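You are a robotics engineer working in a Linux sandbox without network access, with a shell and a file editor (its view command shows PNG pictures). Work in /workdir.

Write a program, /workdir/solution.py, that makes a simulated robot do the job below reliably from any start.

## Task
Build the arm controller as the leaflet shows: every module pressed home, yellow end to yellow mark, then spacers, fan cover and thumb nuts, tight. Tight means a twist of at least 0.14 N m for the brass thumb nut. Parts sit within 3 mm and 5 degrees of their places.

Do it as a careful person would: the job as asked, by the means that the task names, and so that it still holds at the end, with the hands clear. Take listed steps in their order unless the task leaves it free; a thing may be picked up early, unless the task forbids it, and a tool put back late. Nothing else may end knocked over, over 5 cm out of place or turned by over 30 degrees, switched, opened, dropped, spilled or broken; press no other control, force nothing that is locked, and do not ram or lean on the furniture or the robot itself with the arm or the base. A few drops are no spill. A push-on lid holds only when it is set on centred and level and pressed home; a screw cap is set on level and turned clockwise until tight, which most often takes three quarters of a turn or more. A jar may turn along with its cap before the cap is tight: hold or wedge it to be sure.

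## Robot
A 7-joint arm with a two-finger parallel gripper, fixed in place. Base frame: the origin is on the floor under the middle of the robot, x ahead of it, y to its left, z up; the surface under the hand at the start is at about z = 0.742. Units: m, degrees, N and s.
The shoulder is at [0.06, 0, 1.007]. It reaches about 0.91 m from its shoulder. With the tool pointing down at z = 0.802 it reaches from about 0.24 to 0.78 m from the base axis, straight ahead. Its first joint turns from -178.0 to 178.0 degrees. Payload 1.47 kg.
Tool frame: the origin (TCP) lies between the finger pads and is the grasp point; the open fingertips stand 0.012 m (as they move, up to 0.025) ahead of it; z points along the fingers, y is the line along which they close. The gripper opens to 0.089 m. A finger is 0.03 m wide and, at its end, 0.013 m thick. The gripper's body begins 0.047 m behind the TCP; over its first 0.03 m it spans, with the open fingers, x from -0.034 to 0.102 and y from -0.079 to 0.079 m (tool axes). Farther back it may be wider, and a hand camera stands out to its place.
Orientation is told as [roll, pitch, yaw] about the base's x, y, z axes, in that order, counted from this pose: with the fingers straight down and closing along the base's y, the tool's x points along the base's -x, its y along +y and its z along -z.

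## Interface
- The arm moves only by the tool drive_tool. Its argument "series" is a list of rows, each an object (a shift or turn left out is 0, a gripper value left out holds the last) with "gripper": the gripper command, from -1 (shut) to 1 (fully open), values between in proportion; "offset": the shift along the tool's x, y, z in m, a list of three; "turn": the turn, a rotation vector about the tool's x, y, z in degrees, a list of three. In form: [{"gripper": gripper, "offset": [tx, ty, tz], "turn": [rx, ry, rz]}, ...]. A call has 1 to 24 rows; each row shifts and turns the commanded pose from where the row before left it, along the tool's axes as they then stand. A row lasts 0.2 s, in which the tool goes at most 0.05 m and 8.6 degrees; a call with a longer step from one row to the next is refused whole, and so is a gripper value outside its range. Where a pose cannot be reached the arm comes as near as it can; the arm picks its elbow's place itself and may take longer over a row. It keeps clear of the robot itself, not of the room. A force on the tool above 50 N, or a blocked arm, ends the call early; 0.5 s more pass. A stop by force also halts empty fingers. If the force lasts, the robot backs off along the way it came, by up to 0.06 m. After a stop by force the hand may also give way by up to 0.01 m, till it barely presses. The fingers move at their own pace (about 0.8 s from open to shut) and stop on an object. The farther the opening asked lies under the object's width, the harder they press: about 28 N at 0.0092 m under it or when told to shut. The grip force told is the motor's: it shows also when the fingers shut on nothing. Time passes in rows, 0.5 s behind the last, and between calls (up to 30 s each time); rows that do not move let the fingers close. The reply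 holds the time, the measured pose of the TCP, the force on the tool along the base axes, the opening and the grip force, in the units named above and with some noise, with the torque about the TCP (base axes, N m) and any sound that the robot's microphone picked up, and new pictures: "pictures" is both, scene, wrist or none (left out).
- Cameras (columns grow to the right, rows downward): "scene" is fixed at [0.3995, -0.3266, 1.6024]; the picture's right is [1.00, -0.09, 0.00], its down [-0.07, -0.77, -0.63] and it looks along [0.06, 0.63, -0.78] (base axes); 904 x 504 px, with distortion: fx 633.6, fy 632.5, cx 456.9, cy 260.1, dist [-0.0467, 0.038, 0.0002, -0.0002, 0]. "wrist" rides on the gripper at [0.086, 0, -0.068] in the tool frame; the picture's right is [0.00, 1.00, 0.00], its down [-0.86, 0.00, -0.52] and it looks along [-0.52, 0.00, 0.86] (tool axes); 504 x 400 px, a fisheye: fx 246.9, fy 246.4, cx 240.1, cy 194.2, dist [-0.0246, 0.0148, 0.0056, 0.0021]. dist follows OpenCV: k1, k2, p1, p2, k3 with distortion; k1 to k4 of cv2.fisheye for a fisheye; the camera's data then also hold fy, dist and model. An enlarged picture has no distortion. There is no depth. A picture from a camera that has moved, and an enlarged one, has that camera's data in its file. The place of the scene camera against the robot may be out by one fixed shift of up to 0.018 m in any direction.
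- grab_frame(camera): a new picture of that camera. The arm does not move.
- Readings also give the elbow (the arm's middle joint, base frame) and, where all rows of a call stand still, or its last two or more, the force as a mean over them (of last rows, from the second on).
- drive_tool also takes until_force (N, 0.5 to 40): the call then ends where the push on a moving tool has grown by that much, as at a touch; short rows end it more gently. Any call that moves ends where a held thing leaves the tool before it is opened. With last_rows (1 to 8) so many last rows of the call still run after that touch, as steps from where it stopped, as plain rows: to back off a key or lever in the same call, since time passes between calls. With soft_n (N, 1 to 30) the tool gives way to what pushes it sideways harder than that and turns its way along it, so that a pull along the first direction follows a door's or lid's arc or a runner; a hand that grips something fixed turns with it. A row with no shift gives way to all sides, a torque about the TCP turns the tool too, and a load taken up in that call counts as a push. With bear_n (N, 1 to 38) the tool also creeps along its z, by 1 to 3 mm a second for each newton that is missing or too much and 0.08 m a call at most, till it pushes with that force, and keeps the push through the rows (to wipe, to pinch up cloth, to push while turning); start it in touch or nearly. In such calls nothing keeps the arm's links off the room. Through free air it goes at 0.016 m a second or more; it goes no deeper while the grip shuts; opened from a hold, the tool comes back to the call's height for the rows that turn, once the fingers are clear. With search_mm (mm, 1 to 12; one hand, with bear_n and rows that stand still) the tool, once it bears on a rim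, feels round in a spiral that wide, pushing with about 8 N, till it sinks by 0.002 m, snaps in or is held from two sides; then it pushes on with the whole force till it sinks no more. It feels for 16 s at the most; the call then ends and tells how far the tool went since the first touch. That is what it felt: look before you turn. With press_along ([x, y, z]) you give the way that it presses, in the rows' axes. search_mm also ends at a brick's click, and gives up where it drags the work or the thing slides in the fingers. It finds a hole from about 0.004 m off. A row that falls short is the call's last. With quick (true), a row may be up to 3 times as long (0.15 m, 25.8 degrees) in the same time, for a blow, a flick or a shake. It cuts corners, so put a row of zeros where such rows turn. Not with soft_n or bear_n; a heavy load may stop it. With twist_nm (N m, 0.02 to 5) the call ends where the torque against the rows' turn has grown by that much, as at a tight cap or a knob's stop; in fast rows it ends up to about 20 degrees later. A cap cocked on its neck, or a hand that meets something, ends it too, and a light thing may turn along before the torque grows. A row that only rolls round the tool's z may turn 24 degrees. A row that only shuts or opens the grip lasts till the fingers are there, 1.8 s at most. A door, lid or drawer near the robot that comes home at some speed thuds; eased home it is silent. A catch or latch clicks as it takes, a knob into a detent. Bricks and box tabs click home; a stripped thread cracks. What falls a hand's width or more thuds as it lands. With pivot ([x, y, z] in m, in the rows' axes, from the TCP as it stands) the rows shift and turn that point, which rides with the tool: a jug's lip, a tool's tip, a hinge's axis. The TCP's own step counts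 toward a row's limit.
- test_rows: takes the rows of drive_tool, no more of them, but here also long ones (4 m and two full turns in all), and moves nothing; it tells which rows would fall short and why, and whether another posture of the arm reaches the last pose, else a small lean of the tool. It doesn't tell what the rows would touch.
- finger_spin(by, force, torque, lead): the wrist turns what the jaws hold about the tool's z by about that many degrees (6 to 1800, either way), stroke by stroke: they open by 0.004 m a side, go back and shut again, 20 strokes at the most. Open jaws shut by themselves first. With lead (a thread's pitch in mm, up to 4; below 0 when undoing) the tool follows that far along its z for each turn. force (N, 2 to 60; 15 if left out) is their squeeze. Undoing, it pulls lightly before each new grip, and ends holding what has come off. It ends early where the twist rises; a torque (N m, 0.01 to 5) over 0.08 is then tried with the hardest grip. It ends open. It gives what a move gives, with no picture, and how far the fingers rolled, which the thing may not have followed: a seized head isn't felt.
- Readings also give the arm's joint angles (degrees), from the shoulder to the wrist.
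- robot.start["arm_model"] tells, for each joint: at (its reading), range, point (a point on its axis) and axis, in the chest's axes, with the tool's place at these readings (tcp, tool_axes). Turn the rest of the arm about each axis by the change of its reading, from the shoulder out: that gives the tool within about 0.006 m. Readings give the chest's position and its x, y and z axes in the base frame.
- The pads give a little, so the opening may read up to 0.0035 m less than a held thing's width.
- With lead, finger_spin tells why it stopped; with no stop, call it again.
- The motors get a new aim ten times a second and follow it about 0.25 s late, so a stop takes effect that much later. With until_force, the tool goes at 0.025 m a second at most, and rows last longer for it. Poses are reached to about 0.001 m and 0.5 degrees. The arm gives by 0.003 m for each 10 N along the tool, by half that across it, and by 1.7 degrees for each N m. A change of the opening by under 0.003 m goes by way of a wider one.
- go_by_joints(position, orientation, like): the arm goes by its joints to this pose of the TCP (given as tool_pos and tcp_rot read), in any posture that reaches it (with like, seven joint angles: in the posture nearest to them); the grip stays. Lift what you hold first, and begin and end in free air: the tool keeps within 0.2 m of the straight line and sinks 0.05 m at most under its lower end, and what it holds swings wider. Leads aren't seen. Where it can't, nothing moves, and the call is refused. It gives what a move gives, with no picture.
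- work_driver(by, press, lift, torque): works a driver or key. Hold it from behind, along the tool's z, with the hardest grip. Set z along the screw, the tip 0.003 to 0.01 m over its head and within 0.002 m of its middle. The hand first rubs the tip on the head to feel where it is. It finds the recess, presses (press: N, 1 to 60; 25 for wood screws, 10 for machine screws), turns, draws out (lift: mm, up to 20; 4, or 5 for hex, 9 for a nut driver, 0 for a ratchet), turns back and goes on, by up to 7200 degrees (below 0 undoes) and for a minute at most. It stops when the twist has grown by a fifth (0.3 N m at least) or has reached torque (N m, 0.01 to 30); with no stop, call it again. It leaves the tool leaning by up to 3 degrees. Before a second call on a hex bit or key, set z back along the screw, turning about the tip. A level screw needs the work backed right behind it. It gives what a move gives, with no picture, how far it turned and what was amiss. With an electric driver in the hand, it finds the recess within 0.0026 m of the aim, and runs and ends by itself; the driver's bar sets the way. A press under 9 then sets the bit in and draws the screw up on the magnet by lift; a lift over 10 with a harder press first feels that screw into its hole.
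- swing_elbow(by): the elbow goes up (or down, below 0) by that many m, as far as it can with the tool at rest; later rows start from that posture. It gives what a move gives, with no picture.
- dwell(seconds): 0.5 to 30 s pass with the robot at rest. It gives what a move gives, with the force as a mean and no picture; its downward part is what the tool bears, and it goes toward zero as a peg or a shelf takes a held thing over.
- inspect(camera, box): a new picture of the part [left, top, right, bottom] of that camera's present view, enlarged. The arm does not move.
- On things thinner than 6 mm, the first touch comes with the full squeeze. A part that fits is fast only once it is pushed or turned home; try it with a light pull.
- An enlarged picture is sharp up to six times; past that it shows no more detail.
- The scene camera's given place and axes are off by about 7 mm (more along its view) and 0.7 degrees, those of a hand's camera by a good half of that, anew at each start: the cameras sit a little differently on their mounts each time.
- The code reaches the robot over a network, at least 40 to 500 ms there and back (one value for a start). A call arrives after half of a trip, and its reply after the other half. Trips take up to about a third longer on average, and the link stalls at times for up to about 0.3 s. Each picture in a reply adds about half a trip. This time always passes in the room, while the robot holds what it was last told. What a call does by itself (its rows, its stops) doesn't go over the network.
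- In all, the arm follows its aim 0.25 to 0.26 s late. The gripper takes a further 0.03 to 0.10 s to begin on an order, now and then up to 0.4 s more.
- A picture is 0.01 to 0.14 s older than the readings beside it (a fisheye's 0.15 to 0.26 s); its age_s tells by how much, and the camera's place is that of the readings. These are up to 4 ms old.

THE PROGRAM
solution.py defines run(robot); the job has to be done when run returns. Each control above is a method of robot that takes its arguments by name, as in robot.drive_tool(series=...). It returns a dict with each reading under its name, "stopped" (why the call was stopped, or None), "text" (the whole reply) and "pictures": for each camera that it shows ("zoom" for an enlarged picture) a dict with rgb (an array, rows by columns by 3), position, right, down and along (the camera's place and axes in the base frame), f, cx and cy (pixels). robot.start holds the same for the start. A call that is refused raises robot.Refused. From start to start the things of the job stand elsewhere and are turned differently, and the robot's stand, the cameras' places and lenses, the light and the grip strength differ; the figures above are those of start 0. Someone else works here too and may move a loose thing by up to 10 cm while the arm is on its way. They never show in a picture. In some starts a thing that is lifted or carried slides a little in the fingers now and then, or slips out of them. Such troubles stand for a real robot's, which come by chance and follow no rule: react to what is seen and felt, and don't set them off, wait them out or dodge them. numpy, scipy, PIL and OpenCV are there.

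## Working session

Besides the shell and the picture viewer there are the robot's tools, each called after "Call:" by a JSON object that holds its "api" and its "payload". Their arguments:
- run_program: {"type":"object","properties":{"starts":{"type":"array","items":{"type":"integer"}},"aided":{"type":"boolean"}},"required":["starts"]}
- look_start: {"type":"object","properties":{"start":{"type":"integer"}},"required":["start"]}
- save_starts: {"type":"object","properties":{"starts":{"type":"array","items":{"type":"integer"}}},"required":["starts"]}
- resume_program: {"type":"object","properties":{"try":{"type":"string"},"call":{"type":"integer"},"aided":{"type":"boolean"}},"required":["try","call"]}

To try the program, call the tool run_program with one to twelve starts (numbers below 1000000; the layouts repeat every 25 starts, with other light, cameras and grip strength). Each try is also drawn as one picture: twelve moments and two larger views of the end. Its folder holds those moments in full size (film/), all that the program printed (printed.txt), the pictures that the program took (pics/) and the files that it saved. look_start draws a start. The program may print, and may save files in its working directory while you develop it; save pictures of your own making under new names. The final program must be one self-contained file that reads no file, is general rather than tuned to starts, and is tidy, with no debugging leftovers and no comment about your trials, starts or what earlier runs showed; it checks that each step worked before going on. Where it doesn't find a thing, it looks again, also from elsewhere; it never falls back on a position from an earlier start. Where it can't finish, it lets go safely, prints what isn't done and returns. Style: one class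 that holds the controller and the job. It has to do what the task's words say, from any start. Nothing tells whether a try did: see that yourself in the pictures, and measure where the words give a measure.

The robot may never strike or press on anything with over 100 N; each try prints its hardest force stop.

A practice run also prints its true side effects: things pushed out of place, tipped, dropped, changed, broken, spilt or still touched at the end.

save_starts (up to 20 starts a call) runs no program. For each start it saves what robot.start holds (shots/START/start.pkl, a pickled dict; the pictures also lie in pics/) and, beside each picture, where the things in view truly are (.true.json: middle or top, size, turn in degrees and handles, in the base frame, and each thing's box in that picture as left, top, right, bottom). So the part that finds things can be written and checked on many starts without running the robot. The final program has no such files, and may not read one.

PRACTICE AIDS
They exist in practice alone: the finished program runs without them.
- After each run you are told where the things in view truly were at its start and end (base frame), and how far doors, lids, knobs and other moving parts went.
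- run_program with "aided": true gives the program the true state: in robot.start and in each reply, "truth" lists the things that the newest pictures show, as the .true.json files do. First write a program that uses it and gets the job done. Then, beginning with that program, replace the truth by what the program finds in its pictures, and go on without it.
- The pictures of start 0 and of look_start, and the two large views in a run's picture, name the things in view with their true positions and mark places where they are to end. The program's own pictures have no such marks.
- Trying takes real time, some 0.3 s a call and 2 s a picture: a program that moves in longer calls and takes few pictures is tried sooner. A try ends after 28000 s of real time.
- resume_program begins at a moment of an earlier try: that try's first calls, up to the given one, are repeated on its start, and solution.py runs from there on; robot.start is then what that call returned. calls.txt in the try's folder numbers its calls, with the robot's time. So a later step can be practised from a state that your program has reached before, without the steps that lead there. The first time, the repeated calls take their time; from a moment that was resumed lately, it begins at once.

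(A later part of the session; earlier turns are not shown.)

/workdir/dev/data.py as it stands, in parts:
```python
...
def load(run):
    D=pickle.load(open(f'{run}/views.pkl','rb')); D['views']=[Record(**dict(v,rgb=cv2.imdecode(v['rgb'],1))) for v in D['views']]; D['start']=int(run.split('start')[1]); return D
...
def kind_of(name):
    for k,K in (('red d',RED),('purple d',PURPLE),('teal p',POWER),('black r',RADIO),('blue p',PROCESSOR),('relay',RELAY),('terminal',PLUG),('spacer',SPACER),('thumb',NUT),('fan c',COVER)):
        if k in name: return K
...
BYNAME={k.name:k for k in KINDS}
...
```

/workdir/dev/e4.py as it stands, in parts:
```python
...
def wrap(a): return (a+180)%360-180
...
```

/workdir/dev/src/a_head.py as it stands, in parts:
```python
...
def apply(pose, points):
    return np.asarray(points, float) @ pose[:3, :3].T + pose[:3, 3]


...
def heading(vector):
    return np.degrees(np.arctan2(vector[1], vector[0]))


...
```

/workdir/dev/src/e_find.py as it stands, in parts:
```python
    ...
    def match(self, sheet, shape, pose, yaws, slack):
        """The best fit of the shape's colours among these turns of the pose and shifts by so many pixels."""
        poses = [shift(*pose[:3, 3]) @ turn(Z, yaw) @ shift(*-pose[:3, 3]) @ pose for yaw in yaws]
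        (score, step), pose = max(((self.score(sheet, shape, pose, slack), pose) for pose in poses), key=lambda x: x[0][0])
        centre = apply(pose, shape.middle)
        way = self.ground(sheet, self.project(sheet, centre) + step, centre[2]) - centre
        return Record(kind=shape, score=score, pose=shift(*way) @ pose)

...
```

Call:
{"api": "run_program", "payload": {"starts": [100,101,102,104,105,107,109,112], "aided": true}}

```text
start 100: the program ran to its end; ended at 3177 s after 1395 calls; force stops 0; side effects: none; picture: runs/017_start100/film.png
truly, at the start (base frame, m): white cover spacer middle [0.571, 0.302, 0.758], turned 101.0 degrees; white cover spacer middle [0.387, 0.527, 0.758], turned 164.0 degrees; white cover spacer middle [0.619, 0.315, 0.758], turned -155.0 degrees; white cover spacer middle [0.431, 0.666, 0.758], turned -51.0 degrees; clear fan cover middle [0.286, 0.375, 0.753], turned 44.0 degrees; red driver module middle [0.661, 0.272, 0.753], turned 0.0 degrees; purple driver module middle [0.594, 0.148, 0.753], turned -98.0 degrees; purple driver module middle [0.615, 0.046, 0.753], turned -176.0 degrees; red driver module middle [0.797, 0.217, 0.753], turned 71.0 degrees; blue processor stick middle [0.368, 0.201, 0.749], turned -57.0 degrees; black radio module middle [0.689, 0.01, 0.749], turned 8.0 degrees; teal power module middle [0.718, 0.186, 0.752], turned -141.0 degrees; orange relay middle [0.313, 0.263, 0.753], turned -139.0 degrees; orange relay middle [0.672, 0.09, 0.753], turned -127.0 degrees; green terminal plug middle [0.479, 0.407, 0.752], turned 36.0 degrees; green terminal plug middle [0.484, 0.054, 0.752], turned -63.0 degrees
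truly, at the end (base frame, m): white cover spacer middle [0.458, 0.356, 0.769], turned 138.0 degrees; white cover spacer middle [0.501, 0.15, 0.769], turned 131.0 degrees; white cover spacer middle [0.583, 0.232, 0.769], turned 159.0 degrees; white cover spacer middle [0.376, 0.275, 0.769], turned 163.0 degrees; clear fan cover middle [0.479, 0.254, 0.796], turned 135.0 degrees; red driver module middle [0.469, 0.315, 0.767], turned -45.0 degrees; purple driver module middle [0.493, 0.291, 0.767], turned -45.0 degrees; purple driver module middle [0.517, 0.266, 0.766], turned -45.0 degrees; red driver module middle [0.541, 0.242, 0.767], turned -45.0 degrees; blue processor stick middle [0.441, 0.288, 0.763], turned -45.0 degrees; black radio module middle [0.48, 0.249, 0.763], turned -45.0 degrees; teal power module middle [0.516, 0.212, 0.765], turned -45.0 degrees; orange relay middle [0.462, 0.21, 0.766], turned 135.0 degrees; orange relay middle [0.486, 0.186, 0.766], turned -45.0 degrees; green terminal plug middle [0.412, 0.26, 0.765], turned -45.0 degrees; green terminal plug middle [0.433, 0.238, 0.771], turned -45.0 degrees
0 red driver board ok ['a move ended early: injected: the held t'] calls 47-168
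3 red driver any ok ['a move ended early: stopped in row 20: t'] calls 261-392
10 green plug board FAILED ["LookupError('search cut short')"] calls 764-905
drops 11 recovered 10
The controller is built.
done 19 t 3176.4 cpu 569

start 101: the program ran to its end; ended at 2357 s after 1276 calls; force stops 0; side effects: none; picture: runs/017_start101/film.png
truly, at the start (base frame, m): white cover spacer middle [0.366, 0.202, 0.758], turned -129.0 degrees; white cover spacer middle [0.311, 0.595, 0.758], turned -64.0 degrees; white cover spacer middle [0.266, 0.281, 0.758], turned 71.0 degrees; white cover spacer middle [0.224, 0.54, 0.758], turned -11.0 degrees; clear fan cover middle [0.271, 0.426, 0.753], turned 45.0 degrees; red driver module middle [0.334, 0.22, 0.753], turned -54.0 degrees; purple driver module middle [0.73, 0.145, 0.753], turned 133.0 degrees; purple driver module middle [0.663, 0.08, 0.753], turned -160.0 degrees; red driver module middle [0.473, 0.099, 0.753], turned 104.0 degrees; blue processor stick middle [0.699, 0.22, 0.749], turned -65.0 degrees; black radio module middle [0.627, 0.175, 0.749], turned 19.0 degrees; teal power module middle [0.562, 0.205, 0.752], turned 127.0 degrees; orange relay middle [0.525, 0.021, 0.753], turned 42.0 degrees; orange relay middle [0.608, 0.304, 0.753], turned 22.0 degrees; green terminal plug middle [0.839, 0.291, 0.752], turned -52.0 degrees; green terminal plug middle [0.605, 0.232, 0.752], turned 177.0 degrees
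truly, at the end (base frame, m): white cover spacer middle [0.422, 0.392, 0.769], turned -93.0 degrees; white cover spacer middle [0.311, 0.595, 0.758], turned -64.0 degrees; white cover spacer middle [0.547, 0.267, 0.769], turned -30.0 degrees; white cover spacer middle [0.224, 0.54, 0.758], turned -11.0 degrees; clear fan cover middle [0.271, 0.426, 0.753], turned 45.0 degrees; red driver module middle [0.433, 0.35, 0.767], turned -45.0 degrees; purple driver module middle [0.457, 0.326, 0.767], turned -45.0 degrees; purple driver module middle [0.429, 0.324, 0.76], turned 65.0 degrees; red driver module middle [0.506, 0.278, 0.767], turned -45.0 degrees; blue processor stick middle [0.557, 0.156, 0.749], turned -75.0 degrees; black radio module middle [0.444, 0.284, 0.763], turned -44.0 degrees; teal power module middle [0.481, 0.247, 0.765], turned -45.0 degrees; orange relay middle [0.451, 0.221, 0.766], turned 135.0 degrees; orange relay middle [0.426, 0.246, 0.766], turned -45.0 degrees; green terminal plug middle [0.839, 0.291, 0.752], turned -52.0 degrees; green terminal plug middle [0.474, 0.278, 0.763], turned 9.0 degrees
2 purple driver None FAILED ["LookupError('search cut short')"] calls 184-267
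5 black radio module board ok ['the black radio module does not hold', 'the black radio module does not go home'] calls 396-565
6 blue processor None FAILED ['the blue processor does not go home', 'the blue processor does not go home', 'the blue processor does not go home', 'the blue processor does not go home', 'the blue processor does not go home'] calls 565-735
7 orange relay board ok ['the orange relay is not where it was'] calls 743-890
9 green plug any FAILED ["LookupError('search cut short')"] calls 916-1051
10 green plug None FAILED ['there is no way to grasp the green plug', 'there is no way to grasp the green plug', 'there is no way to grasp the green plug', 'there is no way to grasp the green plug', 'there is no way to grasp the green plug'] calls 1052-1087
12 spacer hover FAILED ["LookupError('search cut short')"] calls 1113-1274
drops 6 recovered 4
Not fitted: spacer, spacer, fan cover, thumb nut, thumb nut, thumb nut, thumb nut
done 8 t 2357.3 cpu 570

start 102: the program ran to its end; ended at 1961 s after 886 calls; force stops 0; side effects: ctl terminal on the floor; picture: runs/017_start102/film.png
truly, at the start (base frame, m): white cover spacer middle [0.538, -0.027, 0.758], turned 38.0 degrees; white cover spacer middle [0.383, 0.064, 0.758], turned 22.0 degrees; white cover spacer middle [0.328, -0.087, 0.758], turned 117.0 degrees; white cover spacer middle [0.519, 0.231, 0.758], turned -180.0 degrees; clear fan cover middle [0.374, 0.167, 0.753], turned 4.0 degrees; red driver module middle [0.396, -0.275, 0.753], turned -107.0 degrees; purple driver module middle [0.608, -0.304, 0.753], turned -164.0 degrees; purple driver module middle [0.546, -0.26, 0.753], turned 70.0 degrees; red driver module middle [0.387, -0.358, 0.753],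 turned -111.0 degrees; blue processor stick middle [0.5, -0.359, 0.749], turned 23.0 degrees; black radio module middle [0.315, -0.201, 0.749], turned 88.0 degrees; teal power module middle [0.268, -0.123, 0.752], turned 146.0 degrees; orange relay middle [0.427, -0.228, 0.753], turned 27.0 degrees; orange relay middle [0.304, -0.278, 0.753], turned 38.0 degrees; green terminal plug middle [0.276, -0.37, 0.752], turned 141.0 degrees; green terminal plug middle [0.31, 0.011, 0.752], turned 95.0 degrees
truly, at the end (base frame, m): white cover spacer middle [0.538, -0.027, 0.758], turned 38.0 degrees; white cover spacer middle [0.383, 0.064, 0.758], turned 22.0 degrees; white cover spacer middle [0.476, 0.028, 0.769], turned 170.0 degrees; white cover spacer middle [0.519, 0.231, 0.758], turned -180.0 degrees; clear fan cover middle [0.374, 0.167, 0.753], turned 4.0 degrees; red driver module middle [0.454, -0.009, 0.767], turned -90.0 degrees; purple driver module middle [0.454, -0.077, 0.767], turned -90.0 degrees; purple driver module middle [0.454, -0.043, 0.767], turned -90.0 degrees; red driver module middle [0.454, -0.111, 0.767], turned -90.0 degrees; blue processor stick middle [0.415, -0.008, 0.763], turned -90.0 degrees; black radio module middle [0.415, -0.065, 0.768], turned -89.0 degrees; teal power module middle [0.415, -0.115, 0.765], turned -90.0 degrees; orange relay middle [0.375, -0.078, 0.766], turned 90.0 degrees; orange relay middle [0.375, -0.112, 0.766], turned 90.0 degrees; green terminal plug middle [0.375, -0.042, 0.765], turned 90.0 degrees; brass thumb nut middle [0.55, -0.1, 0.748], turned 164.0 degrees
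5 black radio module hover FAILED ['go_by_joints was refused: it found no wa', "LookupError('search cut short')"] calls 255-491
9 green plug board FAILED ["LookupError('search cut short')"] calls 559-676
11 spacer any FAILED ["LookupError('search cut short')"] calls 755-883
drops 5 recovered 2
Not fitted: spacer, spacer, spacer, fan cover, thumb nut, thumb nut, thumb nut, thumb nut
done 9 t 1960.4 cpu 451

start 104: the program ran to its end; ended at 2621 s after 1204 calls; force stops 0; side effects: none; picture: runs/017_start104/film.png
truly, at the start (base frame, m): white cover spacer middle [0.404, 0.595, 0.758], turned 112.0 degrees; white cover spacer middle [0.505, 0.686, 0.758], turned -169.0 degrees; white cover spacer middle [0.484, 0.392, 0.758], turned 100.0 degrees; white cover spacer middle [0.377, 0.192, 0.758], turned 42.0 degrees; clear fan cover middle [0.234, 0.454, 0.753], turned 40.0 degrees; red driver module middle [0.747, 0.228, 0.753], turned -174.0 degrees; purple driver module middle [0.514, 0.031, 0.753], turned 173.0 degrees; purple driver module middle [0.616, 0.143, 0.753], turned -14.0 degrees; red driver module middle [0.563, 0.358, 0.753], turned -116.0 degrees; blue processor stick middle [0.501, 0.128, 0.749], turned -130.0 degrees; black radio module middle [0.468, 0.077, 0.749], turned -142.0 degrees; teal power module middle [0.816, 0.273, 0.752], turned -23.0 degrees; orange relay middle [0.578, 0.318, 0.753], turned 64.0 degrees; orange relay middle [0.457, 0.133, 0.753], turned -139.0 degrees; green terminal plug middle [0.32, 0.246, 0.752], turned -159.0 degrees; green terminal plug middle [0.628, 0.086, 0.752], turned -100.0 degrees
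truly, at the end (base frame, m): white cover spacer middle [0.404, 0.595, 0.758], turned 112.0 degrees; white cover spacer middle [0.505, 0.686, 0.758], turned -169.0 degrees; white cover spacer middle [0.423, 0.392, 0.769], turned 142.0 degrees; white cover spacer middle [0.377, 0.192, 0.758], turned 42.0 degrees; clear fan cover middle [0.234, 0.454, 0.753], turned 40.0 degrees; red driver module middle [0.505, 0.278, 0.767], turned -45.0 degrees; purple driver module middle [0.457, 0.326, 0.767], turned -45.0 degrees; purple driver module middle [0.481, 0.302, 0.767], turned -45.0 degrees; red driver module middle [0.433, 0.35, 0.767], turned -45.0 degrees; blue processor stick middle [0.405, 0.323, 0.763], turned -45.0 degrees; black radio module middle [0.427, 0.269, 0.769], turned 46.0 degrees; teal power module middle [0.481, 0.247, 0.765], turned -45.0 degrees; orange relay middle [0.427, 0.245, 0.766], turned 135.0 degrees; orange relay middle [0.451, 0.221, 0.766], turned 135.0 degrees; green terminal plug middle [0.377, 0.296, 0.766], turned 137.0 degrees; green terminal plug middle [0.4, 0.271, 0.765], turned 135.0 degrees
1 purple driver hover ok ['the purple driver does not go home'] calls 71-251
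2 purple driver None ok ['there is no way to grasp the purple driv', 'there is no way to grasp the purple driv'] calls 251-354
5 black radio module hover FAILED ["LookupError('search cut short')"] calls 579-708
10 green plug None ok ['the green plug does not go home', 'the green plug does not go home', 'the green plug does not go home'] calls 891-1029
11 spacer hover FAILED ["LookupError('search cut short')"] calls 1029-1199
drops 5 recovered 3
Not fitted: spacer, spacer, spacer, fan cover, thumb nut, thumb nut, thumb nut, thumb nut
done 10 t 2620.6 cpu 691

start 105: the program ran to its end; ended at 1656 s after 856 calls; force stops 0; side effects: none; picture: runs/017_start105/film.png
truly, at the start (base frame, m): white cover spacer middle [0.468, 0.363, 0.758], turned -162.0 degrees; white cover spacer middle [0.339, 0.504, 0.758], turned -15.0 degrees; white cover spacer middle [0.392, 0.622, 0.758], turned -94.0 degrees; white cover spacer middle [0.521, 0.106, 0.758], turned 104.0 degrees; clear fan cover middle [0.223, 0.412, 0.753], turned 60.0 degrees; red driver module middle [0.707, 0.182, 0.753], turned -39.0 degrees; purple driver module middle [0.522, 0.285, 0.753], turned 176.0 degrees; purple driver module middle [0.638, 0.15, 0.753], turned 100.0 degrees; red driver module middle [0.646, 0.236, 0.753], turned 108.0 degrees; blue processor stick middle [0.582, 0.112, 0.749], turned 135.0 degrees; black radio module middle [0.494, 0.163, 0.749], turned -129.0 degrees; teal power module middle [0.363, 0.168, 0.752], turned -81.0 degrees; orange relay middle [0.552, 0.077, 0.753], turned 10.0 degrees; orange relay middle [0.52, 0.032, 0.753], turned -57.0 degrees; green terminal plug middle [0.477, 0.015, 0.752], turned 133.0 degrees; green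 terminal plug middle [0.249, 0.225, 0.752], turned 19.0 degrees
truly, at the end (base frame, m): white cover spacer middle [0.387, 0.356, 0.769], turned -178.0 degrees; white cover spacer middle [0.339, 0.504, 0.758], turned -15.0 degrees; white cover spacer middle [0.392, 0.622, 0.758], turned -94.0 degrees; white cover spacer middle [0.521, 0.106, 0.758], turned 104.0 degrees; clear fan cover middle [0.223, 0.412, 0.753], turned 60.0 degrees; red driver module middle [0.707, 0.182, 0.753], turned -39.0 degrees; purple driver module middle [0.422, 0.291, 0.767], turned -45.0 degrees; purple driver module middle [0.446, 0.267, 0.767], turned -45.0 degrees; red driver module middle [0.488, 0.367, 0.749], turned -52.0 degrees; blue processor stick middle [0.37, 0.288, 0.764], turned -45.0 degrees; black radio module middle [0.409, 0.249, 0.763], turned -45.0 degrees; teal power module middle [0.446, 0.212, 0.765], turned -45.0 degrees; orange relay middle [0.391, 0.21, 0.766], turned -45.0 degrees; orange relay middle [0.415, 0.186, 0.766], turned -45.0 degrees; green terminal plug middle [0.382, 0.247, 0.763], turned 117.0 degrees; green terminal plug middle [0.341, 0.26, 0.765], turned 135.0 degrees
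0 red driver board FAILED ['there is no way to grasp the red driver', 'there is no way to grasp the red driver', 'there is no way to grasp the red driver', 'there is no way to grasp the red driver'] calls 47-111
3 red driver board FAILED ['there is no way to grasp the red driver', 'there is no way to grasp the red driver', 'there is no way to grasp the red driver', 'there is no way to grasp the red driver'] calls 188-247
10 green plug board FAILED ['there is no way to grasp the green plug', 'there is no way to grasp the green plug', 'go_by_joints was refused: it found no wa', 'there is no way to grasp the green plug'] calls 655-787
12 spacer any FAILED ['the spacer is not where it was', 'the spacer is not where it was', 'the spacer is not where it was', 'the spacer is not where it was'] calls 812-851
drops 9 recovered 5
Not fitted: spacer, spacer, fan cover, thumb nut, thumb nut, thumb nut, thumb nut
done 9 t 1655.5 cpu 513

start 107: the program ran to its end; ended at 1958 s after 961 calls; force stops 0; side effects: none; picture: runs/017_start107/film.png
truly, at the start (base frame, m): white cover spacer middle [0.415, 0.646, 0.758], turned -135.0 degrees; white cover spacer middle [0.489, 0.487, 0.758], turned -71.0 degrees; white cover spacer middle [0.439, 0.625, 0.758], turned -71.0 degrees; white cover spacer middle [0.367, 0.672, 0.758], turned 62.0 degrees; clear fan cover middle [0.281, 0.492, 0.753], turned -151.0 degrees; red driver module middle [0.417, 0.263, 0.753], turned -52.0 degrees; purple driver module middle [0.61, 0.105, 0.753], turned -100.0 degrees; purple driver module middle [0.584, 0.154, 0.753], turned -19.0 degrees; red driver module middle [0.57, 0.064, 0.753], turned -93.0 degrees; blue processor stick middle [0.593, 0.214, 0.749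], turned 158.0 degrees; black radio module middle [0.355, 0.245, 0.749], turned 25.0 degrees; teal power module middle [0.625, 0.248, 0.752], turned 128.0 degrees; orange relay middle [0.773, 0.254, 0.753], turned 133.0 degrees; orange relay middle [0.543, 0.133, 0.753], turned -166.0 degrees; green terminal plug middle [0.525, 0.17, 0.752], turned -51.0 degrees; green terminal plug middle [0.582, 0.382, 0.752], turned 177.0 degrees
truly, at the end (base frame, m): white cover spacer middle [0.415, 0.646, 0.758], turned -135.0 degrees; white cover spacer middle [0.458, 0.427, 0.769], turned -43.0 degrees; white cover spacer middle [0.439, 0.625, 0.758], turned -71.0 degrees; white cover spacer middle [0.367, 0.672, 0.758], turned 62.0 degrees; clear fan cover middle [0.281, 0.492, 0.753], turned -151.0 degrees; red driver module middle [0.469, 0.386, 0.767], turned -45.0 degrees; purple driver module middle [0.517, 0.338, 0.766], turned -45.0 degrees; purple driver module middle [0.493, 0.361, 0.767], turned -45.0 degrees; red driver module middle [0.541, 0.313, 0.767], turned -45.0 degrees; blue processor stick middle [0.441, 0.358, 0.763], turned -45.0 degrees; black radio module middle [0.478, 0.321, 0.769], turned -44.0 degrees; teal power module middle [0.516, 0.283, 0.765], turned -45.0 degrees; orange relay middle [0.486, 0.257, 0.766], turned -45.0 degrees; orange relay middle [0.462, 0.281, 0.766], turned 135.0 degrees; green terminal plug middle [0.436, 0.306, 0.765], turned -45.0 degrees; green terminal plug middle [0.412, 0.33, 0.765], turned 135.0 degrees
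5 black radio module hover FAILED ["LookupError('search cut short')"] calls 391-519
7 orange relay board ok ['the orange relay has slipped'] calls 588-717
11 spacer hover FAILED ["LookupError('search cut short')"] calls 816-959
drops 7 recovered 5
Not fitted: spacer, spacer, spacer, fan cover, thumb nut, thumb nut, thumb nut, thumb nut
done 10 t 1957.8 cpu 415

start 109: the program ran to its end; ended at 2061 s after 1050 calls; force stops 0; side effects: none; picture: runs/017_start109/film.png
truly, at the start (base frame, m): white cover spacer middle [0.483, 0.502, 0.758], turned 87.0 degrees; white cover spacer middle [0.346, 0.389, 0.758], turned 156.0 degrees; white cover spacer middle [0.494, 0.67, 0.758], turned -136.0 degrees; white cover spacer middle [0.43, 0.499, 0.758], turned 10.0 degrees; clear fan cover middle [0.299, 0.508, 0.753], turned 44.0 degrees; red driver module middle [0.616, 0.355, 0.753], turned -151.0 degrees; purple driver module middle [0.677, 0.302, 0.753], turned -5.0 degrees; purple driver module middle [0.605, 0.216, 0.753], turned 74.0 degrees; red driver module middle [0.517, 0.101, 0.753], turned -61.0 degrees; blue processor stick middle [0.719, 0.156, 0.749], turned 156.0 degrees; black radio module middle [0.555, 0.151, 0.749], turned -66.0 degrees; teal power module middle [0.575, 0.047, 0.752], turned -44.0 degrees; orange relay middle [0.417, 0.432, 0.753], turned 124.0 degrees; orange relay middle [0.364, 0.22, 0.753], turned -116.0 degrees; green terminal plug middle [0.478, 0.203, 0.752], turned 83.0 degrees; green terminal plug middle [0.625, 0.078, 0.752], turned -82.0 degrees
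truly, at the end (base frame, m): white cover spacer middle [0.458, 0.428, 0.769], turned 106.0 degrees; white cover spacer middle [0.301, 0.423, 0.752], turned -129.0 degrees; white cover spacer middle [0.494, 0.67, 0.758], turned -136.0 degrees; white cover spacer middle [0.43, 0.499, 0.758], turned 10.0 degrees; clear fan cover middle [0.299, 0.508, 0.753], turned 44.0 degrees; red driver module middle [0.445, 0.39, 0.762], turned -120.0 degrees; purple driver module middle [0.517, 0.337, 0.767], turned -45.0 degrees; purple driver module middle [0.493, 0.362, 0.767], turned -45.0 degrees; red driver module middle [0.541, 0.313, 0.767], turned -45.0 degrees; blue processor stick middle [0.44, 0.359, 0.763], turned -45.0 degrees; black radio module middle [0.479, 0.32, 0.763], turned -45.0 degrees; teal power module middle [0.521, 0.291, 0.765], turned -56.0 degrees; orange relay middle [0.321, 0.387, 0.751], turned -83.0 degrees; orange relay middle [0.486, 0.257, 0.766], turned -45.0 degrees; green terminal plug middle [0.467, 0.268, 0.771], turned 136.0 degrees; green terminal plug middle [0.436, 0.306, 0.765], turned 135.0 degrees
0 red driver board FAILED ['a move ended early: injected: the held t', "LookupError('search cut short')"] calls 48-197
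4 teal power module board FAILED ["LookupError('search cut short')"] calls 275-409
7 orange relay board FAILED ["LookupError('search cut short')"] calls 461-577
9 green plug board FAILED ["LookupError('search cut short')"] calls 609-773
11 spacer hover FAILED ["LookupError('search cut short')"] calls 888-1048
drops 6 recovered 1
Not fitted: spacer, spacer, spacer, fan cover, thumb nut, thumb nut, thumb nut, thumb nut
done 7 t 2060.6 cpu 556

start 112: the program ran to its end; ended at 2098 s after 1033 calls; force stops 0; side effects: none; picture: runs/017_start112/film.png
truly, at the start (base frame, m): white cover spacer middle [0.486, 0.494, 0.758], turned -88.0 degrees; white cover spacer middle [0.432, 0.481, 0.758], turned -162.0 degrees; white cover spacer middle [0.45, 0.534, 0.758], turned 101.0 degrees; white cover spacer middle [0.387, 0.577, 0.758], turned -127.0 degrees; clear fan cover middle [0.259, 0.497, 0.753], turned -129.0 degrees; red driver module middle [0.683, 0.209, 0.753], turned 74.0 degrees; purple driver module middle [0.755, 0.244, 0.753], turned 65.0 degrees; purple driver module middle [0.465, 0.121, 0.753], turned -26.0 degrees; red driver module middle [0.602, 0.031, 0.753], turned -169.0 degrees; blue processor stick middle [0.589, 0.191, 0.749], turned 8.0 degrees; black radio module middle [0.674, 0.148, 0.749], turned 171.0 degrees; teal power module middle [0.585, 0.123, 0.752], turned -48.0 degrees; orange relay middle [0.754, 0.156, 0.753], turned 115.0 degrees; orange relay middle [0.678, 0.319, 0.753], turned -29.0 degrees; green terminal plug middle [0.585, 0.423, 0.752], turned -124.0 degrees; green terminal plug middle [0.863, 0.306, 0.752], turned 150.0 degrees
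truly, at the end (base frame, m): white cover spacer middle [0.582, 0.302, 0.769], turned -67.0 degrees; white cover spacer middle [0.458, 0.427, 0.769], turned -20.0 degrees; white cover spacer middle [0.45, 0.534, 0.758], turned 101.0 degrees; white cover spacer middle [0.387, 0.577, 0.758], turned -127.0 degrees; clear fan cover middle [0.259, 0.497, 0.753], turned -129.0 degrees; red driver module middle [0.469, 0.385, 0.767], turned -45.0 degrees; purple driver module middle [0.493, 0.362, 0.766], turned -45.0 degrees; purple driver module middle [0.517, 0.337, 0.767], turned -45.0 degrees; red driver module middle [0.541, 0.314, 0.767], turned -45.0 degrees; blue processor stick middle [0.441, 0.358, 0.763], turned -45.0 degrees; black radio module middle [0.479, 0.32, 0.763], turned -45.0 degrees; teal power module middle [0.516, 0.283, 0.765], turned -45.0 degrees; orange relay middle [0.486, 0.257, 0.766], turned 135.0 degrees; orange relay middle [0.462, 0.281, 0.766], turned -45.0 degrees; green terminal plug middle [0.412, 0.33, 0.765], turned 135.0 degrees; green terminal plug middle [0.436, 0.306, 0.765], turned 135.0 degrees
4 teal power module None ok ['the teal power module has slipped'] calls 286-340
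7 orange relay board ok ['a move ended early: stopped in row 6: th'] calls 386-512
9 green plug None ok ['a move ended early: stopped in row 1: th', 'a move ended early: stopped in row 9: th'] calls 569-694
10 green plug None ok ['there is no way to grasp the green plug', 'there is no way to grasp the green plug'] calls 694-771
12 spacer board FAILED ["LookupError('search cut short')"] calls 852-1028
drops 5 recovered 4
Not fitted: spacer, spacer, fan cover, thumb nut, thumb nut, thumb nut, thumb nut
done 12 t 2097.3 cpu 308
```

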